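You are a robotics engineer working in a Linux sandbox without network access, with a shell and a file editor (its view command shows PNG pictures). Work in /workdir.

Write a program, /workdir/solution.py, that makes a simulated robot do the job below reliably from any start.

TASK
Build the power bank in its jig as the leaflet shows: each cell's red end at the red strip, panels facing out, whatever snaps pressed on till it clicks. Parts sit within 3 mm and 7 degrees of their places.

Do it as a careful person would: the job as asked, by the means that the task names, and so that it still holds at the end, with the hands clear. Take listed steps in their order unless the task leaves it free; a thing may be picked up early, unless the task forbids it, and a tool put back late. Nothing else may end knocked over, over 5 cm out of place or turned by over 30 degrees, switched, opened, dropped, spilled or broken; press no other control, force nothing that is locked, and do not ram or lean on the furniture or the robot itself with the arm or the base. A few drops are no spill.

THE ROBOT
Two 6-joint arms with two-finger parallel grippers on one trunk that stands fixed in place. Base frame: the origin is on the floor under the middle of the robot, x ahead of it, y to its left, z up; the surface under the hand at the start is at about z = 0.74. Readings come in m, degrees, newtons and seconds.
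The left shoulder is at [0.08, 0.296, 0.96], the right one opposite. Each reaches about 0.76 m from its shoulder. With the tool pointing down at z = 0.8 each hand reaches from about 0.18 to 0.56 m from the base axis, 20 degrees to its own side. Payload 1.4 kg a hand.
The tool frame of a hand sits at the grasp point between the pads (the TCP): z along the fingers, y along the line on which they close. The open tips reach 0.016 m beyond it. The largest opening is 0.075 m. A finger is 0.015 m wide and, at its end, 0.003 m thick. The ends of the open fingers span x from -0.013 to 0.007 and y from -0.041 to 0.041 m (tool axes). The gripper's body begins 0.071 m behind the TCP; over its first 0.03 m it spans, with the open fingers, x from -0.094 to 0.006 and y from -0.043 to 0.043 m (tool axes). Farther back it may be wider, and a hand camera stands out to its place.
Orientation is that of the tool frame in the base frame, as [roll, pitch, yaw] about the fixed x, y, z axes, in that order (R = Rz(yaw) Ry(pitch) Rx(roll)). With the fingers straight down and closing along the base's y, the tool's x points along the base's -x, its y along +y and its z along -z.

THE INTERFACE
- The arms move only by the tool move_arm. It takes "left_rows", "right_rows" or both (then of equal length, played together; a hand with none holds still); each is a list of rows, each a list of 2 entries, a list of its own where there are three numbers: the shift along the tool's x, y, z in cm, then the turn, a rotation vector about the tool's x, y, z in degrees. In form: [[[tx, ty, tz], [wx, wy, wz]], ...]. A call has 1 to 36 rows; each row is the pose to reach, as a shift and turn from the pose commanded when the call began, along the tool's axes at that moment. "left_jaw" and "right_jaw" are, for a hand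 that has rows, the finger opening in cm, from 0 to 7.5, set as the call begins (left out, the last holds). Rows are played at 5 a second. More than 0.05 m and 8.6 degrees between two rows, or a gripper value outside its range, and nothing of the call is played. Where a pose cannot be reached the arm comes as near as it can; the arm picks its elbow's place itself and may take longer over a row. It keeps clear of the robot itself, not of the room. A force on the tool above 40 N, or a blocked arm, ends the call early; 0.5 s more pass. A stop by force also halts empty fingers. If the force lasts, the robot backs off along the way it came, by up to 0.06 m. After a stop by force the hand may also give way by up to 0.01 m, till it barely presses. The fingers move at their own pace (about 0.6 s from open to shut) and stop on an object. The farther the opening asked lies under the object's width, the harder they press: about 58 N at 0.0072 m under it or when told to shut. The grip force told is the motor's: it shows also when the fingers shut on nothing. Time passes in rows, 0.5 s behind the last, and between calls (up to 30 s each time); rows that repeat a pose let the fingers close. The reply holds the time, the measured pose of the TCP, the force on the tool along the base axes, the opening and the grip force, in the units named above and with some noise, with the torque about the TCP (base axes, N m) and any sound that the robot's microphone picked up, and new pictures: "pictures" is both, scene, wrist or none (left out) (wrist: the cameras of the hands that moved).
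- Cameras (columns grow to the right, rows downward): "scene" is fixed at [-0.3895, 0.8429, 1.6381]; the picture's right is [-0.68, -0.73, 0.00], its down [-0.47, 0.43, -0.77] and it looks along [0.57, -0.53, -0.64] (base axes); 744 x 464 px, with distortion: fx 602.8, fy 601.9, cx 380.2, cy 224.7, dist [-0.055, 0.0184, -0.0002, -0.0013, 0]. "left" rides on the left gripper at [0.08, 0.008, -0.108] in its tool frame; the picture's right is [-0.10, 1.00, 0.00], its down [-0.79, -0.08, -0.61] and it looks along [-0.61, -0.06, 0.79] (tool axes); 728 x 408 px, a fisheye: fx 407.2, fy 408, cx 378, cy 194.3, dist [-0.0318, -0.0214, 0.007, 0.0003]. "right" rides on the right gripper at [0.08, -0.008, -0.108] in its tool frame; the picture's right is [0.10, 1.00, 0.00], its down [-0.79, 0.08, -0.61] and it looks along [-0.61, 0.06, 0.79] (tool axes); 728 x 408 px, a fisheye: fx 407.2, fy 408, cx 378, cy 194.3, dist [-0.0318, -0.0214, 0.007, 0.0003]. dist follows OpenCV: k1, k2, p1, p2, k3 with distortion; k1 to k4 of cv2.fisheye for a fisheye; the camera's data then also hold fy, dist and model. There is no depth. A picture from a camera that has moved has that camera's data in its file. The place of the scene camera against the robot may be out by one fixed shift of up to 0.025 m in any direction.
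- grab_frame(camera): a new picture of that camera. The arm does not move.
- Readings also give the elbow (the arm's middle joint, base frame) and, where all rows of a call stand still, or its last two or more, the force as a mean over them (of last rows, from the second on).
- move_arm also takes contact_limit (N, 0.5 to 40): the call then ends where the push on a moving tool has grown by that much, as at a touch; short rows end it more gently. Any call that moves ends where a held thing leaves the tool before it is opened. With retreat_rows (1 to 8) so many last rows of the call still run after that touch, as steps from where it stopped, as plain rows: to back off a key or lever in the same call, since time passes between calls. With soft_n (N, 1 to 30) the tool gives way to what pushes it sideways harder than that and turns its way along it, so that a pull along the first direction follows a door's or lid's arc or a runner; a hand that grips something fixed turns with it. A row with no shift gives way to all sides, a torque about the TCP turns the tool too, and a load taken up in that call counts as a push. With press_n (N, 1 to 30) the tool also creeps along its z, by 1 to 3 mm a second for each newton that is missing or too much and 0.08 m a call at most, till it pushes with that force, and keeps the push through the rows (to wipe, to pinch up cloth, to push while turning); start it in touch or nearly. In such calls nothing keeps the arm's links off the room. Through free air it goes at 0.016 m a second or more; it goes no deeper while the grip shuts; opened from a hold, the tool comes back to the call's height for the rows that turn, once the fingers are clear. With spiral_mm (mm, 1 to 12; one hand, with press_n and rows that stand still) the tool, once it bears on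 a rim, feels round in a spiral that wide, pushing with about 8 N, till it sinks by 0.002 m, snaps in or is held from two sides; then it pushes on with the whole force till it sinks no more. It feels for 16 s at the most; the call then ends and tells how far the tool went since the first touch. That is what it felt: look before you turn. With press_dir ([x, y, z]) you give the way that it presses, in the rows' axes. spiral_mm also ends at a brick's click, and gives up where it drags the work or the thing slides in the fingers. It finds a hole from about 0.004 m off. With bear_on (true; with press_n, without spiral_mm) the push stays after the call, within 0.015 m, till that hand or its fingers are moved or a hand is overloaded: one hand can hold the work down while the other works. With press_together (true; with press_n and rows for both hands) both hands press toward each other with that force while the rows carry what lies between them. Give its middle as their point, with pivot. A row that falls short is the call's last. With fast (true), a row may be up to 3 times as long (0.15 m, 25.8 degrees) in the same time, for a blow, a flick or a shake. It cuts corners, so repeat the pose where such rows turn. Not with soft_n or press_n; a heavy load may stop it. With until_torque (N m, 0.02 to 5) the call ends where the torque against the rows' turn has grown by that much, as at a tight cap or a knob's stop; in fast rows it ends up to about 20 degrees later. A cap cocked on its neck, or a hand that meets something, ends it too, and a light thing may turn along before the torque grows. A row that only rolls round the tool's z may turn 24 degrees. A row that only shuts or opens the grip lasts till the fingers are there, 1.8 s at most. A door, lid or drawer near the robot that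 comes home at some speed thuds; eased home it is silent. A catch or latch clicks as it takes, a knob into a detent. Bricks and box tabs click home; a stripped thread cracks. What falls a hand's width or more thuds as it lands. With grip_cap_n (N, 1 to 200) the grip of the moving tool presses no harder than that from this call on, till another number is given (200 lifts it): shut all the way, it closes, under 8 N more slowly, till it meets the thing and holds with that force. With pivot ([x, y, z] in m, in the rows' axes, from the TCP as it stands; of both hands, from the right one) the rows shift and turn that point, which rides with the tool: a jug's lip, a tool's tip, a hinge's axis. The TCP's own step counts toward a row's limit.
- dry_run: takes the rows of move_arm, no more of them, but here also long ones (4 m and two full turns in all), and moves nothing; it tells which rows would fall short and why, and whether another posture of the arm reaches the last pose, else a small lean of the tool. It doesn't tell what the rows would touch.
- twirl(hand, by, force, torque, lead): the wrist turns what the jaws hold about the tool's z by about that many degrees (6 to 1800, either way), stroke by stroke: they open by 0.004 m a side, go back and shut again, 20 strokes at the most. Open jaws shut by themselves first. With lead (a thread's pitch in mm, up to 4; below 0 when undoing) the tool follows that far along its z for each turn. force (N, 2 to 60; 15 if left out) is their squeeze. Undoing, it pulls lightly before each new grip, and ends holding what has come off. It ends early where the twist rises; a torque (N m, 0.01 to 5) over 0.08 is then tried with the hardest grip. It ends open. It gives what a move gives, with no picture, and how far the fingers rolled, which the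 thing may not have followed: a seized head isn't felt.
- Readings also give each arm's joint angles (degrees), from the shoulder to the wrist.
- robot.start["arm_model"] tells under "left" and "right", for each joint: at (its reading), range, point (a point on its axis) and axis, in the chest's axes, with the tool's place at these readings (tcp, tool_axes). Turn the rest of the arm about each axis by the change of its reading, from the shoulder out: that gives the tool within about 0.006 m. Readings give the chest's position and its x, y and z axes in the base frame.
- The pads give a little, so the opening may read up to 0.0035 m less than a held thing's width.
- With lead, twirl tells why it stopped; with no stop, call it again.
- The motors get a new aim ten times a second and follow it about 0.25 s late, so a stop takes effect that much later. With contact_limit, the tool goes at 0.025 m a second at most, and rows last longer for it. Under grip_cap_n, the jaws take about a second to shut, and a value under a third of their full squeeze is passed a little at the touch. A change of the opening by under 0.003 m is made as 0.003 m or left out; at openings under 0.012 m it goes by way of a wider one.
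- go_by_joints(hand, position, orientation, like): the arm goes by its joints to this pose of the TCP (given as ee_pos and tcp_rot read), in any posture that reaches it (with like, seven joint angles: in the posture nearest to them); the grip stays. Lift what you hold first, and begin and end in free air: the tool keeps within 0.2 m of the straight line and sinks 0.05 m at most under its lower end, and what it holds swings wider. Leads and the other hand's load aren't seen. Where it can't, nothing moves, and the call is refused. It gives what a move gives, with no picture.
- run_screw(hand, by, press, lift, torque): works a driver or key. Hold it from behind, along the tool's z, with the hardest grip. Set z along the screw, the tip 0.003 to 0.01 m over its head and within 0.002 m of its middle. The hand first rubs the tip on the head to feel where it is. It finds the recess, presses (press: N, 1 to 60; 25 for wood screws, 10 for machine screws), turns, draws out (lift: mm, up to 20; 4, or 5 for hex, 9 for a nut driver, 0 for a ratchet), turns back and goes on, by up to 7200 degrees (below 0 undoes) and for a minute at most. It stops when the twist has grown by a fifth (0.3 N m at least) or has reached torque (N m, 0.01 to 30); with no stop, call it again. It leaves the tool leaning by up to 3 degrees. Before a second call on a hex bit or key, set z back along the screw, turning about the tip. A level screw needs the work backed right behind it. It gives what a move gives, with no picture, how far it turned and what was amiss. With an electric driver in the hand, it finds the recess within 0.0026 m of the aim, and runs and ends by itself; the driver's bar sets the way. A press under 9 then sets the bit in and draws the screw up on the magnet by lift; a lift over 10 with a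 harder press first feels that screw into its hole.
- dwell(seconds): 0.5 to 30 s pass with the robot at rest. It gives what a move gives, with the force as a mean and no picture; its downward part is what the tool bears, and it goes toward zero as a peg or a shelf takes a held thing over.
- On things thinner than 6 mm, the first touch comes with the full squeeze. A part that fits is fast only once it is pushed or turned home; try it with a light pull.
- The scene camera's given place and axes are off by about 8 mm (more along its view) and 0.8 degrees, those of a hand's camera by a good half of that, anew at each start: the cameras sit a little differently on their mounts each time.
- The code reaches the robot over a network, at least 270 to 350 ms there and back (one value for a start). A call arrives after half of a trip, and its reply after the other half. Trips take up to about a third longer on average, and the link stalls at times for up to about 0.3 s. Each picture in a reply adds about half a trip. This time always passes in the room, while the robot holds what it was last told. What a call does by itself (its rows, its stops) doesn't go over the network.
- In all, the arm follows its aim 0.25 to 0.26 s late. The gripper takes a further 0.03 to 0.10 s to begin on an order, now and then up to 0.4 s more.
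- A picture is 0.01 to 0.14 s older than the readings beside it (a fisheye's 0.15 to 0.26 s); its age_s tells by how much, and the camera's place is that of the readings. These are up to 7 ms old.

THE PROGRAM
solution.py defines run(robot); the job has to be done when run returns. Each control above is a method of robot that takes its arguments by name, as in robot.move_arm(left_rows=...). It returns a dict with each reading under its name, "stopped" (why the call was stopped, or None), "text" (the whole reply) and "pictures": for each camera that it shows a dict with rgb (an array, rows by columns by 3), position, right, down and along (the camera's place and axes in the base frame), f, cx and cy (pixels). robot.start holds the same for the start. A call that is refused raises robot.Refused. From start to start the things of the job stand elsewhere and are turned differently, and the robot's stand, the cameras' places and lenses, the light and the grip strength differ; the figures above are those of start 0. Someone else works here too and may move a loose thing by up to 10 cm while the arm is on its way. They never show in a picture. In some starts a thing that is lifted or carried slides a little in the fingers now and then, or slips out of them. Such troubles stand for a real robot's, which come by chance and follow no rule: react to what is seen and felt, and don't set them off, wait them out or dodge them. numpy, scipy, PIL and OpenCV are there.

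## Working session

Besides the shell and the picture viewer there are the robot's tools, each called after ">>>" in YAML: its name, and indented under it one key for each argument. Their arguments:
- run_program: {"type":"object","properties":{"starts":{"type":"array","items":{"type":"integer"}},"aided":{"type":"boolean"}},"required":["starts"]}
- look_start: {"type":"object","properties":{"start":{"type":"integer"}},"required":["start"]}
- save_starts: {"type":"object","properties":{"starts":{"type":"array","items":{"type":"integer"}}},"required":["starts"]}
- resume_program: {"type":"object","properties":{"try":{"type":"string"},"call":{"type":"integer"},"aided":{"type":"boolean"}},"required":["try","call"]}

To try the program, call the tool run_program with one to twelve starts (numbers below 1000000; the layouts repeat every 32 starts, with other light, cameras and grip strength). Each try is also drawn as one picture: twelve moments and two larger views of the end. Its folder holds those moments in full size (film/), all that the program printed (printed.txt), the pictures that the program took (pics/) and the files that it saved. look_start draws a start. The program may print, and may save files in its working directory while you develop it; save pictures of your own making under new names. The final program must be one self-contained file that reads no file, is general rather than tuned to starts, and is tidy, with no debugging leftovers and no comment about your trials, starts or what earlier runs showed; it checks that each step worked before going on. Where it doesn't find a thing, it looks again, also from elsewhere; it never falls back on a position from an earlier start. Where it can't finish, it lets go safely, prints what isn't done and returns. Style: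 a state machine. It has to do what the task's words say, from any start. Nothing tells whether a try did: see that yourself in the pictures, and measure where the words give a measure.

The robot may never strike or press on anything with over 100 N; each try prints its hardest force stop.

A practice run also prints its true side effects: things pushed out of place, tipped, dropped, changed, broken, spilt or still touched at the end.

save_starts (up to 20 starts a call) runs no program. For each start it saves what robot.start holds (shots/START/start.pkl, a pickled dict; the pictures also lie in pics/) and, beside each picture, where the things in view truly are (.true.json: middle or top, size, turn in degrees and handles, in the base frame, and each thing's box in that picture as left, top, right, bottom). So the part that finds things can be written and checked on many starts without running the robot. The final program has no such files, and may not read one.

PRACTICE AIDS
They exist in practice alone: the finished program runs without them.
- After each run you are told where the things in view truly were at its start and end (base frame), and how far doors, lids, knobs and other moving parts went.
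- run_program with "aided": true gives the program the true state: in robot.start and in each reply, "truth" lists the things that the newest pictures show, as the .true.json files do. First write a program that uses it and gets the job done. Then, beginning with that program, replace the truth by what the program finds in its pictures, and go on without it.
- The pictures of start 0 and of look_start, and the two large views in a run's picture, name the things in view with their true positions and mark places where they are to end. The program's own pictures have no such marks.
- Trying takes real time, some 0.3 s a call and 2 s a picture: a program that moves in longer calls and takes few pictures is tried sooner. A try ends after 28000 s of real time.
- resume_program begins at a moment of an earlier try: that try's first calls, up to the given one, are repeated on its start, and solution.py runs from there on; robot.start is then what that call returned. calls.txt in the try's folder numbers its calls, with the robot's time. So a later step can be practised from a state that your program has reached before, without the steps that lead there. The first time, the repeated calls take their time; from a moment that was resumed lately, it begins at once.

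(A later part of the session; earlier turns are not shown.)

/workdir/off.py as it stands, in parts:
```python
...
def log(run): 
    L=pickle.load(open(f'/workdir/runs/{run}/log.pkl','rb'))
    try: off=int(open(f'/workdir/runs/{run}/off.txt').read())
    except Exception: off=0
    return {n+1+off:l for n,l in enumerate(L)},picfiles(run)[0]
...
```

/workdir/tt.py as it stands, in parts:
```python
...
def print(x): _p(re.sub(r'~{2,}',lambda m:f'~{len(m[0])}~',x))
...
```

```bash
cd /workdir && cat src/d_models.py; python3 tt.py 034_start81 | cut -c1-230 | head -60
```

```text
# ---------------------------------------------------------------- what the things look like (mm)
# All frames are turned like the housing's: x toward its port end, y toward its red side, z up.

GREY, FLOOR, METAL = (150, 152, 152), (122, 124, 124), (135, 126, 120)
WOOD, DARK_WOOD, PEG = (190, 140, 80), (125, 85, 48), (100, 65, 35)
RED, BLACK, WHITE, ORANGE = (185, 32, 26), (46, 44, 42), (208, 198, 185), (220, 100, 15)
GREEN, DARK_GREEN, YELLOW, BLUE, BRASS = (55, 160, 85), (25, 115, 55), (205, 175, 20), (40, 80, 140), (205, 160, 95)
SCREEN, GLOW, DIGIT, LAMP_RIM = (35, 35, 42), (35, 37, 48), (70, 110, 180), (140, 135, 130)
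MIRRORED, MIRRORED_WOOD, HOLE, BORE = (25, 80, 40), (130, 105, 85), (35, 25, 20), (90, 12, 10)
BOTH = (-1, 1)
BAY, PITCH, LID_SEAT = -18.0, 22.17, 41.4
BAYS = [BAY + (i - 2.5) * PITCH for i in range(6)]


def jig_shape():
    boxes = [(-119, 119, -53.9, 53.9, 0, 6, DARK_WOOD)]
    for s in BOTH:
        for e in BOTH:
            boxes += [(109.7 * e, 119.8 * e, 22.1 * s, 52.1 * s, 6, 13.2, DARK_WOOD),
                      (75.2 * e, 109.7 * e, 41.7 * s, 52.1 * s, 6, 13.2, DARK_WOOD)]
    tabs = [(119 * e, 145 * e, -11, 11, 0, 2, METAL) for e in BOTH]
    return Shape(boxes + tabs, [(2, (134 * e, 0, 4), 4.5, 2, METAL) for e in BOTH])


def housing_shape():
    """Its origin lies on the table under its middle."""
    boxes, pins = [(-108, 108, -40, 40, 6, 9, FLOOR)], []
    boxes += [(BAY + i * PITCH - 1.3, BAY + i * PITCH + 1.3, -32.5, 32.5, 9, 17.6, GREY) for i in range(-3, 4)]
    for s in BOTH:
        boxes += [(BAY - 3 * PITCH, BAY + 3 * PITCH, 22 * s, 31 * s, 9, 9.05, RED if s > 0 else BLACK),
                  (-108, 108, 37.05 * s, 40.05 * s, 6, 19.9, GREY), (63.5, 95.5, 15 * s, 24 * s, 9, 12.95, GREY)]
        pins.append((2, (71, 19.3 * s, 15.1), 1.6, 2.15, GREY))
        for e in BOTH:
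            post, stop = BAY + 74 * e, BAY + 72 * e
            pins.append((2, (post, 16 * s, 29.6), 1.8, 1.9, GREY))
            boxes += [(post - 4, post + 4, 10 * s, 22 * s, 9, 27.7, GREY),
                      (stop - 1.35, stop + 1.35, 30.2 * s, 37.05 * s, 9, 17.5, GREY),
                      (106 * e, 108 * e, 26 * s, 37.05 * s, 9, 19.7, GREY),
                      (98.1 * e, 100.8 * e, 26 * s, 37.05 * s, 9, 19.7, GREY),
                      (100.8 * e, 106 * e, 30.6 * s, 37.05 * s, 9, 19.7, GREY)]
    return Shape(boxes, pins)


def cell_tray_shape():
    """Its origin lies on the table under the red strip's holder."""
    boxes = [(-139.3, 139.3, -161, 28.1, 0, 8, WOOD)]
    for s in BOTH:
        for e in BOTH:
            boxes += [(48.2 * e, 62 * e, y + 2.4 * s, y + 10.3 * s, 8, 14.1, DARK_WOOD) for y in (0, -46)]
            for x in np.arange(-120, 121, 48) + 8.2 * s:
                boxes.append((x - 1.8, x + 1.8, 16.3 * e - 120, 27.7 * e - 120, 8, 11.2, PEG))
    return Shape(boxes)


def part_tray_shape():
    """Its origin lies on the table under the circuit board's holder."""
    boxes = [(-134.6, 144.4, -41, 148.3, 0, 8, WOOD)]
    for s in BOTH:
        boxes += [(5 + 45.2 * s, 5 + 54.9 * s, 61.7, 136.4, 8, 15.7, DARK_WOOD), (-10, 10, 7 * s, 15 * s, 8, 15.7, DARK_WOOD)]
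        boxes += [(x + 2.7 * s, x + 10.5 * s, 16.1 * e, 27.9 * e, 8, 14.1, DARK_WOOD) for x in (-115, -65) for e in BOTH]
    return Shape(boxes)


def strip_shape(colour):
    pads = [(x - BAY - 4.5, x - BAY + 4.5, -1.85, 1.85, -5.2, 6.4, BRASS) for x in BAYS]
    return Shape([(-70, 70, -1.62, 1.62, -8.6, 8.6, colour)] + pads)


def cell_shape():
    return Shape(cylinders=[(1, (0, -4.95, 0), 8.9, 27.55, GREEN), (1, (0, 27.55, 0), 8.9, 4.95, RED),
                            (1, (0, -32.5, 0), 7, 0.05, (170, 130, 90)), (1, (0, 32.5, 0), 4.2, 0.05, (150, 110, 75))])


def gloom_shape():
    """The shadow on the ribs round a cell in its bay."""
    return Shape([(-PITCH / 2 - 1.3, PITCH / 2 + 1.3, -32.5, 32.5, -0.4, -0.35, BLACK)])


def board_shape():
    """The sides of the ports mirror the board."""
    boxes = [(-17, 17, -24, 24, -5, -3.6, DARK_GREEN), (-14.85, -3.2, -13, 13, -3.6, -0.9, BLACK)]
    for s in BOTH:
        boxes += [(2.8, 16.95, 2.25 * s, 16.7 * s, -3.6, 4.65, MIRRORED), (2.8, 17, 2.25 * s, 16.7 * s, 4.65, 4.7, METAL),
                  (16.95, 17, 2.25 * s, 16.7 * s, -3.6, 4.65, MIRRORED_WOOD), (17, 17.05, 3.4 * s, 15.6 * s, -2, 3.2, HOLE)]
    return Shape(boxes, [(2, (-8.85, 19.5 * s, -3.6), 2.46, 0.05, (150, 110, 75)) for s in BOTH], step=1.5)


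def display_shape():
    eights = [(2, (1.95 * e, 3.67 * s, z), radius, 0.02, colour) for s in BOTH for e in BOTH
              for z, radius, colour in ((7.0, 2.88, DIGIT), (7.04, 1.08, GLOW))]
    return Shape([(-7, 7, -13.5, 13.5, -6.9, 6.9, WHITE), (-5.67, 5.67, -12.14, 12.14, 6.9, 6.93, SCREEN),
                  (-5, 5, -7, 7, 6.93, 6.96, GLOW)], eights, step=1)


def lamp_panel_shape():
    lamps = [(0, (-out, y, 0), radius, 0.05, colour) for y in (-15.2, 0, 15.2)
             for out, radius, colour in ((1.8, 6.4, LAMP_RIM), (1.85, 3.1, YELLOW))]
    return Shape([(-1.8, 1.8, -30.2, 30.2, -12.4, 12.4, WHITE)], lamps, step=1.5)


def port_panel_shape():
    ports = [(1.8, 1.85, 3.4 * s, 15.6 * s, -6.6, -0.8, BLACK) for s in BOTH]
    return Shape([(-1.8, 1.8, -30.2, 30.2, -12.4, 12.4, ORANGE)] + ports, step=1.5)


def bar_shape():
    return Shape([(-80, 80, -6, 6, -2.5, 2.5, YELLOW)], [(2, (74.1 * s, 0, 2.5), 2.47, 0.05, (85, 70, 25)) for s in BOTH])


def lid_shape(z=0.0, beneath=()):
    boxes = [(-108, 108, -39.8, 39.8, -6.5, -3.5, BLUE), (-47.5, 47.5, -6.6, 6.6, 12.7, 21.4, BLACK),
             (62, 80, -16, 16, -3.5, -3.45, BLACK)]
    for s in BOTH:
        boxes += [(37.3 * s, 47.7 * s, -5.5, 5.5, -3.5, 12.7, BLUE), (-108, 108, 26 * s, 39.8 * s, -21.5, -6.5, BLUE)]
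    return Shape([(*box[:4], box[4] + z, box[5] + z, box[6]) for box in boxes] + list(beneath),
                 [(2, (-78.2, 0, z - 0.8), 2.45, 2.7, WHITE)])


def closed_shape():
    """The housing with its panels and its lid on."""
    return lid_shape(LID_SEAT, [(-108, 108, -40, 40, 6, 9, GREY), (-108, 108, 26, 40, 9, 19.9, GREY),
                                (-108, 108, -40, -26, 9, 19.9, GREY), (-105.2, 0, -30, 30, 9, 33.2, WHITE),
                                (0, 105.2, -30, 30, 9, 33.2, ORANGE)])


def button_shape():
    return Shape(cylinders=[(2, (0, 0, 0), 7.35, 5.25, RED), (2, (0, 0, -5.25), 3.0, 0.03, BORE)], step=1)
== 034_start81
[24] overview 469.0 -10.4 740.0 trays 2 missing [] 35s
[26]red_str l c1.2 r-5 p14: 0.3,-3.1,10.8/10.6 ~5~-3.4,-1.1,4.6/3.2 IN see0.72[0.4 0.3 0.6] done t=124
[56]black_s l c0.5 r0 p0: 2.3,3.3,7.9/8.4 ~20~1.6,3.2,6.5/5.6 OUT | 0.4,5.4,7.7/8.6 ~20~0.5,2.6,6.5/5.7 OUT | -0.1,2.7,7.9/8.3 ~20~0.5,2.8,6.8/6.5 OUT [150] ** insert -> put_aside setbacks 3.0 true 439 7 765 y90 t1 
[150] ** put_aside -> bring setbacks 3.0 true 439 7 765 y90 t1 
1.9,4.3,7.7/8.4 ~20~1.0,1.4,6.3/5.3 OUT | 0.9,3.0,7.7/8.2 ~20~2.5,0.3,6.4/5.2 OUT | 0.5,3.5,7.7/8.2 ~20~1.3,0.5,7.0/5.6 OUT [229] ** insert -> put_aside setbacks 6.0 true 439 8 765 y90 t2 
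[229] ** put_aside -> bring setbacks 6.0 true 439 8 765 y90 t2 
1.0,2.5,6.7/7.6 ~20~1.1,1.7,7.0/5.3 OUT | 0.9,1.9,7.3/7.4 ~20~0.6,1.4,6.5/4.8 OUT | 1.5,2.2,8.3/8.6 ~20~1.5,0.1,7.8/5.7 OUT [308] ** insert -> give_up setbacks 9.0 true 439 8 765 y90 t2 
[313] ** give_up -> finish setbacks 9.0 true 298 -9 749 y90 t0 
```

```bash
cd /workdir && python3 tt.py 034_start65 | cut -c1-230 | head -50; cat src/j_plan.py
```

```text
== 034_start65
[24] overview 469.6 89.9 740.0 trays 2 missing [] 38s
[26]red_str l c0.6 r5 p0: -1.1,-4.4,8.8/8.6 ~6~1.2,-1.5,4.0/3.0 IN see0.63[0.8 -0.2 1.9] done t=125
[54]black_s l c0.5 r0 p0: [66] !! stopped in row 29 (left hand): the held thing left the tool; the commanded pose is now the measured one
[66] ** HALTED stopped in row 29 (left hand): the held thing left the tool; the commanded pose is now the measured one
[67] ** recover -> search setbacks 2.0
[126] ** search -> plan setbacks 2.0
[126] ** plan -> search setbacks 3.0
[180] ** search -> plan setbacks 3.0
[180] ** plan -> draw_near setbacks 3.0 true 437 107 758 y90 t0 
[180] ** draw_near -> search setbacks 4.0
[182] !! left hand out of reach, approached as far as the arm can: row 21 (row 21: the arm would meet the robot's body; short by 0.006 m and 4.0 degre
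[182] ** HALTED a pose is out of reach
[185] !! left hand out of reach, approached as far as the arm can: row 2 (row 2: the arm would meet the robot's body; short by 0.016 m and 1.0 degrees
[185] ** HALTED a pose is out of reach
[188] !! left hand out of reach, approached as far as the arm can: row 2 (row 2: the arm would meet the robot's body; short by 0.004 m and 4.0 degrees
[188] ** HALTED a pose is out of reach
[191] !! left hand out of reach, approached as far as the arm can: row 2 (row 2: the arm would meet the robot's body; short by 0.013 m and 5.0 degrees
[191] ** HALTED a pose is out of reach
[194] !! left hand out of reach, approached as far as the arm can: row 2 (row 2: the arm would meet the robot's body; short by 0.001 m and 4.0 degrees
[194] ** HALTED a pose is out of reach
[197] !! left hand out of reach, approached as far as the arm can: row 2 (row 2: the arm would meet the robot's body; short by 0.004 m and 4.0 degrees
[197] ** HALTED a pose is out of reach
[200] !! left hand out of reach, approached as far as the arm can: row 2 (row 2: the arm would meet the robot's body; short by 0.008 m and 4.0 degrees
[200] ** HALTED a pose is out of reach
[203] !! left hand out of reach, approached as far as the arm can: row 2 (row 2: the arm would meet the robot's body; short by 0.007 m and 3.0 degrees
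[203] ** HALTED a pose is out of reach
[204] ** HALTED it found no way there; nothing moved
[205] !! left hand out of reach, approached as far as the arm can: row 2 (row 2: the arm would meet the robot's body; short by 0.008 m and 4.0 degrees
[205] ** HALTED a pose is out of reach
[244] ** search -> plan setbacks 4.0
[244] ** plan -> search setbacks 5.0
[250] !! left hand out of reach, approached as far as the arm can: row 3 (row 3: the arm would meet the robot's body; short by 0.004 m and 5.0 degrees
[250] ** HALTED a pose is out of reach
[301] ** search -> plan setbacks 5.0
[301] ** plan -> search setbacks 6.0
[316] ** search -> plan setbacks 6.0
[316] ** plan -> draw_near setbacks 6.0 true 437 107 758 y90 t0 
[316] ** draw_near -> search setbacks 7.0
[317] !! left hand out of reach, approached as far as the arm can: row 16 (row 16: the arm would meet the robot's body; short by 0.009 m and 3.0 degre
[317] ** HALTED a pose is out of reach
[320] !! left hand out of reach, approached as far as the arm can: row 3 (row 3: the arm would meet the robot's body; short by 0.016 m and 1.0 degrees
[320] ** HALTED a pose is out of reach
[323] !! left hand out of reach, approached as far as the arm can: row 2 (row 2: the arm would meet the robot's body; short by 0.004 m and 6.0 degrees
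[323] ** HALTED a pose is out of reach
[324] ** HALTED it found no way there; nothing moved
[325] !! left hand out of reach, approached as far as the arm can: row 2 (row 2: the arm would meet the robot's body; short by 0.016 m and 7.0 degrees
[325] ** HALTED a pose is out of reach
[326] ** HALTED it found no way there; nothing moved
[327] !! left hand out of reach, approached as far as the arm can: row 2 (row 2: the arm would meet the robot's body; short by 0.006 m and 7.0 degrees


# ---------------------------------------------------------------- choosing a hand and a grasp

def hand_surface():
    """Points on the shut hand in the tool's axes, and the way each moves along y as the hand opens."""
    points, sides = [], []
    for z in np.array([16, 13, 10, 6, 2, -4, -11, -18, -25, -33, -43, -53, -66]) * MM:
        back = np.interp(-z, np.r_[-FINGER_BACK[:, 2], 0.07], np.r_[FINGER_BACK[:, 0], -0.06])
        thickness = np.interp(-z, np.r_[-TIP, -FINGER_OUTER[:, 2]], np.r_[2.6 * MM, FINGER_OUTER[:, 1]])
        for x in np.linspace(back, 6.8 * MM, 4):
            points += [(x, side * y, z) for side in BOTH for y in (0, thickness)]
            sides += [-1, -1, 1, 1]
    body = [(x, y, z) for x in np.linspace(-94, 6, 5) for y in np.linspace(-46, 46, 5) for z in (-71, -101)]
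    camera = [(80 + x, y, -108 + z) for x in (-18, 18) for y in (-26, 0, 26) for z in (-25, 8)]
    return np.vstack([points, np.array(body + camera) * MM]), np.r_[sides, np.zeros(len(body + camera))]


HAND_POINTS, HAND_SIDES = hand_surface()
HAND_CORNERS = HAND_POINTS[ConvexHull(HAND_POINTS[:, ::2]).vertices]
PLATE = np.array([0.169, 0.856]) + np.outer(HAND_SIDES == 0, [0.014, 0.011])    # how far ahead or how high each point has to be
ROOMY = 8 * MM
LEAST_LEEWAY = 2.5 * DEG
DETOUR = 3.0


def hand_points(T, opening):
    """The hand's surface for one pose or an array of them."""
    local = HAND_POINTS + np.multiply.outer(opening, np.outer(HAND_SIDES / 2, Y))
    return local @ np.swapaxes(T[..., :3, :3], -1, -2) + T[..., None, :3, 3]


def clearance(points, bodies):
    """For each set of points, how near it comes to the table or to any of the bodies, up to ROOMY."""
    gaps = np.minimum(points[..., 2].min(1) - TABLE_Z, ROOMY)
    first, last = points.min((0, 1), initial=np.inf), points.max((0, 1), initial=-np.inf)
    for body in bodies:
        corners = apply(body.pose, body.shape.corners)
        low, high = corners.min(0) - ROOMY, corners.max(0) + ROOMY
        if (last > low).all() and (first < high).all():
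            sets, near = np.nonzero(((points > low) & (points < high)).all(2))
            np.minimum.at(gaps, sets, body.distance(points[sets, near]))
    return gaps


def off_plate(points):
    """The shift that takes the hand's points clear of the plate on which the arms stand."""
    depth = (PLATE - points[..., ::2]).clip(0)
    ahead = depth[..., 0] < depth[..., 1]
    return (depth[..., 0] * ahead).max(-1)[..., None] * X + (depth[..., 1] * ~ahead).max(-1)[..., None] * Z


def off_shoulder(arm, T):
    """The shift that takes wrist and camera clear of the nearer shoulder, for one pose or an array of them."""
    shifts = 0
    for point, radius in (-LINKS[5][1], 0.155), (arm.mount[:3, 3], 0.12):
        place = T[..., :3, 3] + T[..., :3, :3] @ point + shifts
        out = (place - arm.base[0, 3] * X - abs(arm.base[1, 3]) * np.sign(place) * Y) * [1, 1, 0]
        shifts = shifts + out * (radius / np.linalg.norm(out, axis=-1, keepdims=True) - 1).clip(0)
    return shifts


def reach_costs(arm, T):
    """The cost of tool poses for their nearness to the joints' limits."""
    room = arm.leeway(T)
    usable = (room > LEAST_LEEWAY) & ~off_shoulder(arm, T).any(-1)
    return np.where(usable, 1.5 * np.maximum(0, 1 - room / (12 * DEG)) ** 2, np.inf)


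def blind(arm, T, point):
    """For each tool pose, whether the plate hides the surroundings of a point from the camera."""
    (edge, top), eye = PLATE[0], T[..., :3, 3] + T[..., :3, :3] @ arm.mount[:3, 3]
    share = (top - point[2]) / np.maximum(eye[..., 2] - point[2], top - point[2])
    return (eye[..., 0] < edge + 0.01) & (share * eye[..., 0] + (1 - share) * (point[0] - 0.03) < edge)


def crowding(arm, T, openings, bodies, least, costs=0.0):
    """The cost of each pose of the hand for its nearness to the joints' limits and to other things."""
    costs = costs + reach_costs(arm, T)
    usable = np.flatnonzero(np.isfinite(costs))
    points = hand_points(T[usable], openings[usable])
    gaps = np.where(off_plate(points).any(1), -np.inf, clearance(points, bodies))
    costs[usable] += np.where(gaps > least, (np.maximum(0, least + 4 * MM - gaps) / (3 * MM)) ** 2, np.inf)
    return costs


def rolled(T, angle):
    """Tool poses leant sideways about their pads."""
    pads, axes = T[:, :3, 3] + T[:, :3, :3] @ PAD, unit(np.cross(T[:, :3, 1], Z))
    R, leant = Rotation.from_rotvec(axes * angle).as_matrix(), T.copy()
    leant[:, :3, :3] = R @ T[:, :3, :3]
    leant[:, :3, 3] = pads - leant[:, :3, :3] @ PAD
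    return leant


def pick_costs(arm, kind, T, bodies, wanted):
    """For each wanted grasp of a part lying at T: the least cost, and the tool's pose and opening that give it."""
    grasps, part = kind.grasps, Body(kind.shape, T)
    costs, poses, openings = np.full(len(wanted), np.inf), grasps.poses.copy(), grasps.widths.copy()
    for roll in sorted(np.arange(-kind.roll, kind.roll + 1, 5), key=abs):
        for (play, price), stance in product(((kind.play, 0), (0.6 * kind.play, 0.4), (4 * MM, 1.5)), kind.stances(T)):
            straight, price = stance @ grasps.poses, price + (roll / 18) ** 2
            chosen = np.flatnonzero(wanted & (straight[:, 2, 2] < -0.55) & (costs > price))
            tool, opening = rolled(straight[chosen], roll * DEG), np.minimum(grasps.widths[chosen] + play, WIDE)
            cost = crowding(arm, tool, opening, [*bodies, part], 0.3 * MM, price)
            cost += reach_costs(arm, shift(z=25 * MM) @ tool)
            better = cost < costs[chosen]
            costs[chosen[better]], poses[chosen[better]] = cost[better], tool[better]
            openings[chosen[better]] = opening[better]
    return costs + grasps.costs + blind(arm, shift(z=50 * MM) @ poses, part.place), poses, openings


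def put_costs(arm, grasps, widths, goal, bodies, drop):
    """For each grasp, the cost of bringing the part to the goal and letting it go a little above it."""
    tool = shift(z=drop) @ goal @ grasps
    lean = np.arccos(-tool[:, 2, 2].clip(-1, 1)) / DEG
    steep = np.where(lean < 57, (lean / 47) ** 2 + (np.maximum(lean - 31, 0) / 9) ** 2, np.inf)
    return crowding(arm, tool, widths + 1 * MM, bodies, -0.6 * MM, steep) + reach_costs(arm, shift(z=25 * MM) @ tool)


def eased(T):
    """Tool poses, turned back about their pads where they lean a little more than the table allows."""
    pitch = np.arctan2(-T[..., 2, 0], -T[..., 2, 2]).ravel()
    back = np.clip(pitch - pitch.clip(-32 * DEG, 38 * DEG), -22 * DEG, 22 * DEG)
    turns = np.tile(np.eye(4), (len(back), 1, 1))
    turns[:, :3, :3] = Rotation.from_rotvec(np.outer(back, Y)).as_matrix()
    return T @ shift(*PAD) @ turns.reshape(T.shape) @ shift(*-PAD)


def table_costs(arm, T):
    """A rough cost of tool poses that take a part from the bare table."""
    lowest = (T[..., 2, :3] @ HAND_CORNERS.T).min(-1) + T[..., 2, 3]
    nearest = (T[..., 0, :3] @ HAND_CORNERS.T).min(-1) + T[..., 0, 3]
    usable = (lowest > TABLE_Z + 0.5 * MM) & (nearest > 0.21) & (T[..., 2, 2] < -0.55) & (abs(T[..., 2, 1]) < 0.1)
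    return np.where(usable, reach_costs(arm, T), np.inf)


class Carry:
    """One pick and put: by which arm, with which grasp, and where the part is to go."""

    def __init__(self, cost=np.inf, arm=None, index=0, pick=None, opening=0.0, goal=None, final=True):
        self.cost, self.arm, self.index, self.pick, self.opening = cost, arm, index, pick, opening
        self.goal, self.final = goal, final


def cheapest(carries):
    return min(carries, key=lambda carry: carry.cost, default=Carry())


class Planner:
    """Finds the easiest way to bring a part to its seat, by way of the table where one grasp won't do."""

    def __init__(self, scene, part, seat):
        self.scene, self.part, self.kind, self.arms = scene, part, part.kind, scene.survey.arms
        self.bodies = scene.bodies(part) + [scene.leaflet] * bool(scene.leaflet)
        self.goals = [scene.housing.pose @ seat @ twin for twin in self.kind.twins]
        self.seating = {arm: self.costs_to(arm, self.goals, self.kind.guides.home) for arm in self.arms}

    def costs_to(self, arm, goals, drop):
        grasps = self.kind.grasps
        return np.array([put_costs(arm, grasps.poses, grasps.widths, goal, self.bodies, drop) for goal in goals])

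    def picks(self, arm, T, wanted):
        """As pick_costs, with a price on the grasps that are like one that has failed."""
        costs, poses, openings = pick_costs(arm, self.kind, T, self.bodies, wanted)
        grasps = self.kind.grasps.poses
        for index in [index for other, index in self.part.shunned if other is arm]:
            costs += 2.5 * np.exp(-4 * ((grasps - grasps[index]) ** 2).sum((1, 2)))
        return costs, poses, openings

    def direct(self, T, arms):
        """The best carry from the pose T straight to the seat; a part that can be stood upright first has to be."""
        carries, tumbled = [], self.kind.stands and len(self.kind.rests) > 1 and T[2, 2] < 0.7
        for arm in () if tumbled else arms:
            picks, poses, openings = self.picks(arm, T, np.isfinite(self.seating[arm]).any(0))
            costs = self.seating[arm] + picks
            goal, index = np.unravel_index(costs.argmin(), costs.shape)
            carries.append(Carry(costs.min(), arm, index, poses[index], openings[index], self.goals[goal]))
        return cheapest(carries)

    def free_spots(self, count=8):
        """Places on the bare table, spread out and with as much room round them as there is."""
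        spots = np.array([(x, y, TABLE_Z + 4 * MM) for x in np.arange(0.25, 0.56, 0.015) for y in np.arange(-0.5, 0.56, 0.015)])
        room = np.min([body.distance(spots) for body in self.bodies], 0) - norm(self.kind.shape.bounds[1, :2])
        merits, chosen = np.minimum(room, 0.05) - 0.03 * abs(spots[:, 1]) - 0.05 * abs(spots[:, 0] - 0.36), []
        merits[room < 0] -= 0.02
        for _ in range(count):
            chosen.append(spots[merits.argmax()])
            merits[np.linalg.norm(spots - chosen[-1], axis=1) < 0.07] = -np.inf
        return chosen

    def stopovers(self, rests):
        """Poses in which the part could rest on the table."""
        kind, poses = self.kind, []
        for x, y, _ in self.free_spots():
            for rest, yaw in product(rests, np.arange(0, 360, 20) * DEG):
                T = pose(rot(Z * yaw), (x, y, TABLE_Z + kind.half_height(rest))) @ rest
                if min(body.distance(apply(T, kind.shape.points[::3])).min() for body in self.bodies) > 8 * MM:
                    poses.append(T)
        return np.array(poses)

    def onward(self, stops):
        """For each arm, the cost of each grasp at each stopover; and the least cost from each stopover to the seat."""
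        grasps = self.kind.grasps
        take = {arm: table_costs(arm, stops[:, None] @ grasps.poses) + grasps.costs for arm in self.arms}
        worth = np.min([(take[arm] + self.seating[arm].min(0)).min(1) for arm in self.arms], 0) + DETOUR
        return take, np.where(stops[:, 2, 2] < 0.7, np.inf, worth)

    def detour(self, T, arms):
        """The best carry to a place on the table from which the seat can be reached."""
        grasps, stops = self.kind.grasps, self.stopovers(self.kind.rests if self.kind.stands else ())
        if not len(stops):
            return Carry()
        puts, (take, worth) = eased(stops[:, None] @ grasps.poses), self.onward(stops)
        put = {arm: table_costs(arm, puts) for arm in self.arms}
        twice = np.min([(take[arm] + (put[arm] + worth[:, None]).min(0)).min(1) for arm in self.arms], 0) + DETOUR
        worth = np.minimum(worth, twice)[:, None]
        carries = []
        for arm in arms:
            picks, poses, openings = self.picks(arm, T, np.isfinite(put[arm] + worth).any(0))
            costs = put[arm] + worth + picks
            stop, index = np.unravel_index(np.argsort(costs, None)[:600], costs.shape)
            costs = crowding(arm, puts[stop, index], grasps.widths[index] + 8 * MM, self.bodies, 0, costs[stop, index])
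            stop, index = stop[costs.argmin()], index[costs.argmin()]
            carries.append(Carry(costs.min(), arm, index, poses[index], openings[index], stops[stop], False))
        return cheapest(carries)

    def aside(self, arm):
        """A place on the table for the part as it is held, if there is one."""
        stops = self.stopovers([pose(arm.held[:3, :3])])
        if len(stops):
            openings, worth = np.full(len(stops), arm.opening + 8 * MM), self.onward(stops)[1]
            costs = crowding(arm, eased(stops @ arm.grasp), openings, self.bodies, -4 * MM, worth.clip(0, 3 * DETOUR))
            if np.isfinite(costs.min()):
                return stops[costs.argmin()]

    def drag(self, way):
        """The shifts by which the part can be dragged that way over the table, step by step."""
        shifts = np.outer(np.arange(1, 8) * 12 * MM, way)
        points = apply(self.part.pose, self.kind.shape.points) + shifts[:, None]
        room = np.min([body.distance(points).min(1) for body in self.bodies], 0)
        return shifts[np.minimum.accumulate(room) > min(room[0] - MM, 12 * MM)]

    def plan(self, T, arms):
        carry = self.direct(T, arms)
        return carry if carry.cost < DETOUR + 1 else cheapest([carry, self.detour(T, arms)])


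def vantage(scene, arms, point, distance=0.11):
    """An arm and a pose of its tool from which its camera looks at a point."""
    turns = list(product(range(-90, 91, 15), range(-20, 51, 10)))
    poses = np.array([pose(pointing(*angles), point) @ shift(0.3 * distance, 0, -distance) for angles in turns])
    costs = np.array([(yaw / 90) ** 2 + ((pitch - 10) / 25) ** 2 for yaw, pitch in turns])
    bodies = [scene.leaflet] * bool(scene.leaflet)
    costs = np.array([crowding(arm, poses, np.full(len(poses), WIDE), bodies, 4 * MM, costs) +
                      20 * blind(arm, poses, point) + 3 * max(0, -arm.side * point[1]) for arm in arms])
    arm, index = np.unravel_index(costs.argmin(), costs.shape)
    return (arms[arm], poses[index]) if np.isfinite(costs.min()) else (None, None)


def fingertips_on(arms, point, bodies, active, whim, rolls=(0,)):
    """An arm, a pose in which its shut fingertips touch a point, the place of the touch on the tool, and the cost.
    The pose is near the present one of the active arm, or chosen more at random the greater the whim."""
    poses = np.array([pose(pointing(*angles)) for angles in product(range(-120, 121, 10), range(0, 41, 5), rolls)])
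    tips = np.array([HAND_POINTS[heights < heights.min() + 0.3 * MM].mean(0) for heights in poses[:, 2, :3] @ HAND_POINTS.T])
    poses[:, :3, 3] = point - np.einsum("nij,nj->ni", poses[:, :3, :3], tips)
    costs = np.array([crowding(arm, shift(z=3 * MM) @ poses, np.zeros(len(poses)), bodies, -2 * MM, 5 * (1 + poses[:, 2, 2])) +
                      (0.1 * ((poses - arm.pose)[:, :3, :3] ** 2).sum((1, 2)) if arm is active else 0.8) * (whim == 0)
                      for arm in arms])
    costs += np.random.default_rng(whim).random(costs.shape) * (whim > 0)
    arm, index = np.unravel_index(costs.argmin(), costs.shape)
    return arms[arm], poses[index], tips[index], costs.min()
```

```bash
cd /workdir && cat > t1.py <<'E'
from off import *
L,P=log('034_start65')
for c in list(range(180,208))+[249,250,251,316,317,318,319,320]:
    n,a,r=L[c]
    print(c,n,np.round(r['left_ee_pos'],3),np.round(r['left_tcp_rot']),np.round(r['left_joint angles']),np.round(r['right_ee_pos'],2),len(a.get('left_rows',[])),[k[:20] for k in r if 'reach' in k])
E
python3 t1.py; cat src/f_arm.py | sed -n 1,90p
```

```text
180 move_arm [0.222 0.519 0.971] [-180.    0. -149.] [-50.   9.   0.  97.  74.  90. -20.] [ 0.38 -0.54  0.85] 0 []
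181 move_arm [0.222 0.519 0.971] [-180.    0. -149.] [-50.   9.   0.  97.  74.  90. -20.] [ 0.22 -0.52  0.97] 0 []
182 move_arm [0.191 0.286 0.876] [-177.  -19.  105.] [ 33.  -4.   0. 140.  61. 101. -40.] [ 0.22 -0.52  0.97] 22 ['left hand out of rea']
183 move_arm [0.191 0.286 0.876] [-177.  -19.  105.] [ 33.  -4.   0. 140.  61. 101. -40.] [ 0.22 -0.52  0.97] 1 []
184 go_by_joints [0.191 0.286 0.876] [-177.  -19.  105.] [ 33.  -4.   0. 140.  61. 101. -40.] [ 0.22 -0.52  0.97] 0 []
185 move_arm [0.191 0.292 0.876] [-177.  -19.  104.] [ 31.  -5.   0. 141.  60. 101. -42.] [ 0.22 -0.52  0.97] 5 ['left hand out of rea']
186 move_arm [0.191 0.292 0.876] [-177.  -19.  104.] [ 31.  -5.   0. 141.  60. 101. -42.] [ 0.22 -0.52  0.97] 1 []
187 go_by_joints [0.191 0.291 0.876] [-177.  -19.  104.] [ 32.  -5.   0. 140.  60. 101. -42.] [ 0.22 -0.52  0.97] 0 []
188 move_arm [0.191 0.291 0.876] [-177.  -19.  104.] [ 32.  -5.   0. 141.  60. 101. -42.] [ 0.22 -0.52  0.97] 9 ['left hand out of rea']
189 move_arm [0.191 0.291 0.876] [-177.  -19.  104.] [ 32.  -5.   0. 141.  60. 101. -42.] [ 0.22 -0.52  0.97] 1 []
190 go_by_joints [0.191 0.291 0.876] [-177.  -19.  104.] [ 32.  -5.   0. 141.  60. 101. -42.] [ 0.22 -0.52  0.97] 0 []
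191 move_arm [0.191 0.291 0.876] [-177.  -19.  104.] [ 32.  -5.   0. 140.  60. 101. -42.] [ 0.22 -0.52  0.97] 6 ['left hand out of rea']
192 move_arm [0.191 0.291 0.876] [-177.  -19.  104.] [ 32.  -5.   0. 140.  60. 101. -42.] [ 0.22 -0.52  0.97] 1 []
193 go_by_joints [0.191 0.291 0.876] [-177.  -19.  104.] [ 32.  -5.   0. 140.  60. 101. -42.] [ 0.22 -0.52  0.97] 0 []
194 move_arm [0.191 0.291 0.876] [-177.  -19.  104.] [ 32.  -5.   0. 140.  60. 101. -42.] [ 0.22 -0.52  0.97] 24 ['left hand out of rea']
195 move_arm [0.191 0.291 0.876] [-177.  -19.  104.] [ 32.  -5.   0. 140.  60. 101. -42.] [ 0.22 -0.52  0.97] 1 []
196 go_by_joints [0.191 0.291 0.876] [-177.  -19.  104.] [ 32.  -5.   0. 140.  60. 101. -42.] [ 0.22 -0.52  0.97] 0 []
197 move_arm [0.191 0.291 0.876] [-177.  -19.  104.] [ 32.  -5.   0. 140.  60. 101. -42.] [ 0.22 -0.52  0.97] 19 ['left hand out of rea']
198 move_arm [0.191 0.291 0.876] [-177.  -19.  104.] [ 32.  -5.   0. 140.  60. 101. -42.] [ 0.22 -0.52  0.97] 1 []
199 go_by_joints [0.191 0.291 0.876] [-177.  -19.  104.] [ 32.  -5.   0. 140.  60. 101. -42.] [ 0.22 -0.52  0.97] 0 []
200 move_arm [0.191 0.291 0.876] [-177.  -19.  104.] [ 32.  -5.   0. 140.  60. 101. -42.] [ 0.22 -0.52  0.97] 24 ['left hand out of rea']
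201 move_arm [0.191 0.291 0.876] [-177.  -19.  104.] [ 32.  -5.   0. 140.  60. 101. -42.] [ 0.22 -0.52  0.97] 1 []
202 go_by_joints [0.191 0.291 0.876] [-177.  -19.  104.] [ 32.  -5.   0. 140.  60. 101. -42.] [ 0.22 -0.52  0.97] 0 []
203 move_arm [0.192 0.291 0.875] [-177.  -20.  104.] [ 32.  -4.   0. 140.  60. 101. -42.] [ 0.22 -0.52  0.97] 18 ['left hand out of rea']
204 move_arm [0.192 0.291 0.876] [-177.  -20.  104.] [ 32.  -4.   0. 140.  60. 101. -42.] [ 0.22 -0.52  0.97] 1 []
205 move_arm [0.192 0.291 0.876] [-177.  -20.  104.] [ 32.  -4.   0. 140.  60. 101. -42.] [ 0.22 -0.52  0.97] 18 ['left hand out of rea']
206 move_arm [0.192 0.291 0.876] [-177.  -20.  104.] [ 32.  -4.   0. 140.  60. 101. -42.] [ 0.22 -0.52  0.97] 1 []
207 go_by_joints [0.192 0.291 0.876] [-177.  -20.  104.] [ 32.  -4.   0. 140.  60. 101. -42.] [ 0.22 -0.52  0.97] 0 []
249 move_arm [0.188 0.35  0.881] [-177.  -20.  101.] [ 16. -15.   0. 147.  59. 106. -62.] [ 0.22 -0.52  0.97] 1 []
250 move_arm [0.187 0.348 0.876] [-178.  -16.  106.] [ 12. -16.   0. 147.  58. 103. -61.] [ 0.22 -0.52  0.97] 9 ['left hand out of rea']
251 move_arm [0.187 0.348 0.876] [-178.  -16.  106.] [ 12. -16.   0. 147.  58. 103. -61.] [ 0.22 -0.52  0.97] 1 []
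316 move_arm [0.214 0.634 0.854] [178.  10. 176.] [-63.  25.   0. 102.  48.  82. -66.] [ 0.22 -0.52  0.97] 1 []
317 move_arm [0.201 0.288 0.872] [-177.  -19.  118.] [ 25.   1.   0. 136.  60.  99. -35.] [ 0.22 -0.52  0.97] 17 ['left hand out of rea']
318 move_arm [0.201 0.288 0.872] [-177.  -19.  118.] [ 26.   1.   0. 136.  60.  99. -35.] [ 0.22 -0.52  0.97] 1 []
319 go_by_joints [0.201 0.288 0.872] [-177.  -19.  118.] [ 26.   1.   0. 136.  60.  99. -35.] [ 0.22 -0.52  0.97] 0 []
320 move_arm [0.2   0.316 0.873] [-177.  -19.  117.] [ 19.  -2.   0. 139.  60. 101. -42.] [ 0.22 -0.52  0.97] 5 ['left hand out of rea']


# An arm's errors: six joint offsets, three links' sag per newton metre, and its base's tilt and shift.
USUAL_ERRORS = np.r_[np.array([0, 0, -1.1, -0.2, 0, 0, 0.06, 0.3, 0.5, 0, -1]) * DEG, np.zeros(3)]
ERROR_SPREAD = np.r_[np.array([0.6, 0.6, 1, 1.8, 1.8, 2.5, 0.03, 0.08, 0.15, 0.3, 0.5]) * DEG, np.full(3, 3 * MM)]
ERRORS = len(USUAL_ERRORS)


def flex(q, errors):
    """By how much the links truly lie off the motors' angles."""
    return errors[:6] + np.r_[0, errors[6:9], 0, 0] * gravity_torques(q)


def stand(errors):
    return pose(rot(np.r_[errors[9:11], 0]), errors[11:])


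def error_prior():
    """Mean and covariance of an arm's errors: they turn the hand by degrees, but largely cancel at the fingertips."""
    q = solve_joints(pose(DOWN, (0.36, 0, -0.16)))

    def tip(errors):
        return (stand(errors) @ chain(q + flex(q, errors))[0])[:3, 3]

    mixing = np.eye(ERRORS)
    mixing[11:, :11] = np.transpose([tip(USUAL_ERRORS) - tip(USUAL_ERRORS + 1e-5 * step) for step in mixing[:11]]) / 1e-5
    return USUAL_ERRORS + np.r_[np.zeros(11), chain(q)[0][:3, 3] - tip(USUAL_ERRORS)], (mixing * ERROR_SPREAD ** 2) @ mixing.T


class Arm:
    """One arm: its readings, the joint angles last commanded, and what has been learnt of its errors."""

    def __init__(self, hand, start):
        self.hand, self.side = hand, SIDE[hand]
        self.base = shift(*np.array(start["chest position"]).round(3) + [0.06, 0.3 * self.side, 0])
        self.errors = error_prior()[0]
        self.mount, self.wood = nominal_mount(hand), None
        self.holding, self.grasp, self.adrift = None, None, False
        self.read(start)
        self.aim, self.bias, self.jaw = self.q, np.zeros(3), self.opening

    def read(self, reply):
        R = Rotation.from_euler("xyz", reply[self.hand + "_tcp_rot"], degrees=True).as_matrix()
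        self.q = solve_joints(inv(self.base) @ pose(R, reply[self.hand + "_ee_pos"]))
        self.opening = reply[self.hand + "_width"]

    def pose_at(self, q, errors=None):
        errors = self.errors if errors is None else errors
        return self.base @ stand(errors) @ chain(q + flex(q, errors))[0]

    def joints_for(self, T):
        q = solve_joints(inv(self.base @ stand(self.errors)) @ T)
        return q - flex(q - flex(q, self.errors), self.errors)

    def leeway(self, T):
        """The joints' leeway at one pose or an array of them."""
        sag = np.r_[0, self.errors[6:9] * [11, 4.6, 0], 0, 0]
        return leeway(solve_joints(inv(self.base @ stand(self.errors)) @ T) - self.errors[:6] - sag)

    @property
    def pose(self):
        return self.pose_at(self.q)

    @property
    def held(self):
        """The pose of the part in the hand."""
        return self.pose @ inv(self.grasp)

    @property
    def empty(self):
        """Whether the fingers have shut on nothing."""
        return self.opening < 1.2 * MM

    def torques(self, q, force, point):
        """The joints' torques with which a point of the hand pushes with that force."""
        _, places, axes = chain(q)
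        return np.cross(axes, point - self.base[:3, 3] - places) @ force


class View(Picture):
    """A picture with the arm's state at the time."""

    def __init__(self, arm, data):
        super().__init__(data)
        self.arm, self.q, self.opening, self.hues = arm, arm.q, arm.opening, None

    def mask_fingers(self):
        hide_fingers(self, inv(self.arm.mount), self.arm.hand, self.opening)
        return self
```

```bash
cd /workdir && sed -n 1,140p src/b_vision.py; cat ed.py
```

```text
# ---------------------------------------------------------------- pictures and model fitting

OPPONENT = np.array([[0.33, 0.45, 0.22], [0.9, -0.9, 0.0], [0.35, 0.35, -0.7]], np.float32)
BACKDROP = np.array([175, 115, 70.0])


class Picture:
    """One fisheye picture of a hand's camera."""

    def __init__(self, data):
        self.rgb = np.ascontiguousarray(data["rgb"])
        self.focal = np.array([data["f"], data["fy"]])
        self.centre = np.array([data["cx"], data["cy"]])
        self.dist = data["dist"]
        self.height, self.width = self.rgb.shape[:2]
        self.tones = self.rgb.astype(np.float32) @ OPPONENT.T
        self.hidden = np.zeros((self.height, self.width), np.uint8)

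    def bend(self, angle):
        a2, k = angle * angle, self.dist
        return 1 + a2 * (k[0] + a2 * (k[1] + a2 * (k[2] + a2 * k[3])))

    def project(self, points):
        side = np.maximum(np.hypot(points[..., 0], points[..., 1]), 1e-12)
        angle = np.arctan2(side, points[..., 2])
        scale = angle * self.bend(np.minimum(angle, 1.3)) / side
        return points[..., :2] * scale[..., None] * self.focal + self.centre

    def rays(self, pixels):
        xy = (pixels - self.centre) / self.focal
        radius = np.maximum(np.hypot(xy[..., 0], xy[..., 1]), 1e-12)
        angle = radius
        for _ in range(6):
            angle = radius / self.bend(np.minimum(angle, 1.3))
        return np.concatenate([xy * (np.sin(angle) / radius)[..., None], np.cos(angle)[..., None]], -1)

    def shows(self, pixels, border=4):
        u, v = np.round(pixels[..., 0]).astype(int), np.round(pixels[..., 1]).astype(int)
        inside = (u >= border) & (u < self.width - border) & (v >= border) & (v < self.height - border)
        return inside & (self.hidden[v.clip(0, self.height - 1), u.clip(0, self.width - 1)] == 0)

    def sample(self, image, pixels):
        pixels = pixels.astype(np.float32)
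        return cv2.remap(image, pixels[..., 0], pixels[..., 1], cv2.INTER_LINEAR, borderMode=cv2.BORDER_REPLICATE)


class Shape:
    """A rigid thing made of coloured boxes (x0, x1, y0, y1, z0, z1, colour) and
    cylinders (axis, centre, radius, half length, colour), in millimetres."""

    def __init__(self, boxes=(), cylinders=(), step=2.0):
        self.recipe = list(boxes), list(cylinders)
        limits = np.array([b[:6] for b in boxes], float).reshape(-1, 3, 2) * MM
        self.low, self.high = limits.min(2), limits.max(2)
        self.colours = np.array([b[6] for b in boxes], float).reshape(-1, 3)
        self.cylinders = [(a, np.array(c) * MM, r * MM, h * MM, np.array(col, float)) for a, c, r, h, col in cylinders]
        self.step = step * MM
        points, tangents = [], []
        for low, high in zip(self.low, self.high):
            for a in range(3):
                along = self.stations(low[a], high[a])
                b, c = (a + 1) % 3, (a + 2) % 3
                for vb in {low[b], high[b]} if high[b] - low[b] > 0.1 * MM else {high[b]}:
                    for vc in {low[c], high[c]} if high[c] - low[c] > 0.1 * MM else {high[c]}:
                        p = np.zeros((len(along), 3))
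                        p[:, a], p[:, b], p[:, c] = along, vb, vc
                        points.append(p)
                        tangents.append(np.tile(np.eye(3)[a], (len(along), 1)))
        for a, centre, radius, half, _ in self.cylinders:
            u, v, w = np.roll(np.eye(3), -a - 1, 0)
            phi = np.linspace(0, 2 * np.pi, max(12, int(2 * np.pi * radius / self.step)), endpoint=False)[:, None]
            for end in (-half, half) if half > 0.1 * MM else (half,):
                points.append(centre + end * w + radius * (np.cos(phi) * u + np.sin(phi) * v))
                tangents.append(np.cos(phi) * v - np.sin(phi) * u)
        self.points, self.tangents = np.vstack(points), np.vstack(tangents)
        self.bounds = np.array([self.points.min(0), self.points.max(0)])
        self.corners = np.array(np.meshgrid(*self.bounds.T)).reshape(3, -1).T

    def joined(self, other, place=0 * X):
        """This shape together with another one at that place."""
        offset, (boxes, cylinders) = place / MM, other.recipe
        return Shape(self.recipe[0] + [(*box[:6] + np.repeat(offset, 2), box[6]) for box in boxes],
                     self.recipe[1] + [(a, centre + offset, *rest) for a, centre, *rest in cylinders])

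    def stations(self, start, end):
        if end - start < 1.8 * MM:
            return np.zeros(0)
        count = max(1, int(round((end - start) / self.step)))
        return start + (np.arange(count) + 0.5) * (end - start) / count

    def edges(self, eye):
        """Points and tangents of all edges, with the outlines of the cylinders as seen from the eye."""
        points, tangents = [self.points], [self.tangents]
        for a, centre, radius, half, _ in self.cylinders:
            w = np.eye(3)[a]
            out = (eye - centre) * (1 - w)
            along = self.stations(-half, half)[:, None]
            if norm(out) > radius:
                c = radius / norm(out)
                for side in (-1, 1):
                    rim = c * unit(out) + side * np.sqrt(1 - c * c) * np.cross(w, unit(out))
                    points.append(centre + radius * rim + along * w)
                    tangents.append(np.tile(w, (len(along), 1)))
        return np.vstack(points), np.vstack(tangents)

    def distance(self, points):
        """A lower bound on each point's distance from the shape; negative inside it."""
        gap = np.full(points.shape[:-1], np.inf)
        for low, high in zip(self.low, self.high):
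            gap = np.minimum(gap, np.maximum(low - points, points - high).max(-1))
        for a, centre, radius, half, _ in self.cylinders:
            offset = points - centre
            gap = np.minimum(gap, np.maximum(np.linalg.norm(np.delete(offset, a, -1), axis=-1) - radius,
                                             np.abs(offset[..., a]) - half))
        return gap

    def cast(self, eye, rays):
        """Distance, colour and surface normal where each ray first meets the shape."""
        count = len(rays)
        depth, colour, normal = np.full(count, np.inf), np.zeros((count, 3)), np.zeros((count, 3))
        slope = 1 / np.where(np.abs(rays) < 1e-9, 1e-9, rays)
        t0, t1 = (self.bounds[0] - MM - eye) * slope, (self.bounds[1] + MM - eye) * slope
        near = np.flatnonzero(np.minimum(t0, t1).max(1) <= np.maximum(t0, t1).min(1))
        if len(self.low) and len(near):
            s = slope[near].astype(np.float32)
            lo, hi = (self.low - eye).astype(np.float32), (self.high - eye).astype(np.float32)
            enter, leave = np.float32(0), np.float32(np.inf)
            for a in range(3):
                t0, t1 = s[:, a, None] * lo[:, a], s[:, a, None] * hi[:, a]
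                enter, leave = np.maximum(enter, np.minimum(t0, t1)), np.minimum(leave, np.maximum(t0, t1))
            enter[(enter > leave) | (enter <= 0)] = np.inf
            box = enter.argmin(1)
            depth[near], colour[near] = enter[np.arange(len(near)), box], self.colours[box]
            face = np.minimum(s * lo[box], s * hi[box]).argmax(1)
            normal[near, face] = -np.sign(rays[near, face])
        for a, centre, radius, half, paint in self.cylinders if len(near) else ():
            w = np.eye(3)[a]
            o, d = (eye - centre) * (1 - w), rays[near] * (1 - w)
def sub(f,a,b,n=1):
    f='/workdir/src/'+f.replace('.py','')+'.py' if '/' not in f else f
    s=open(f).read(); assert s.count(a)>=1,(f,a); open(f,'w').write(s.replace(a,b) if n==0 else s.replace(a,b,n))
def cut(f,a,b,new):
    f='/workdir/src/'+f.replace('.py','')+'.py' if '/' not in f else f
    s=open(f).read(); i=s.index(a); j=s.index(b,i) if b else len(s); open(f,'w').write(s[:i]+new+s[j:])
```

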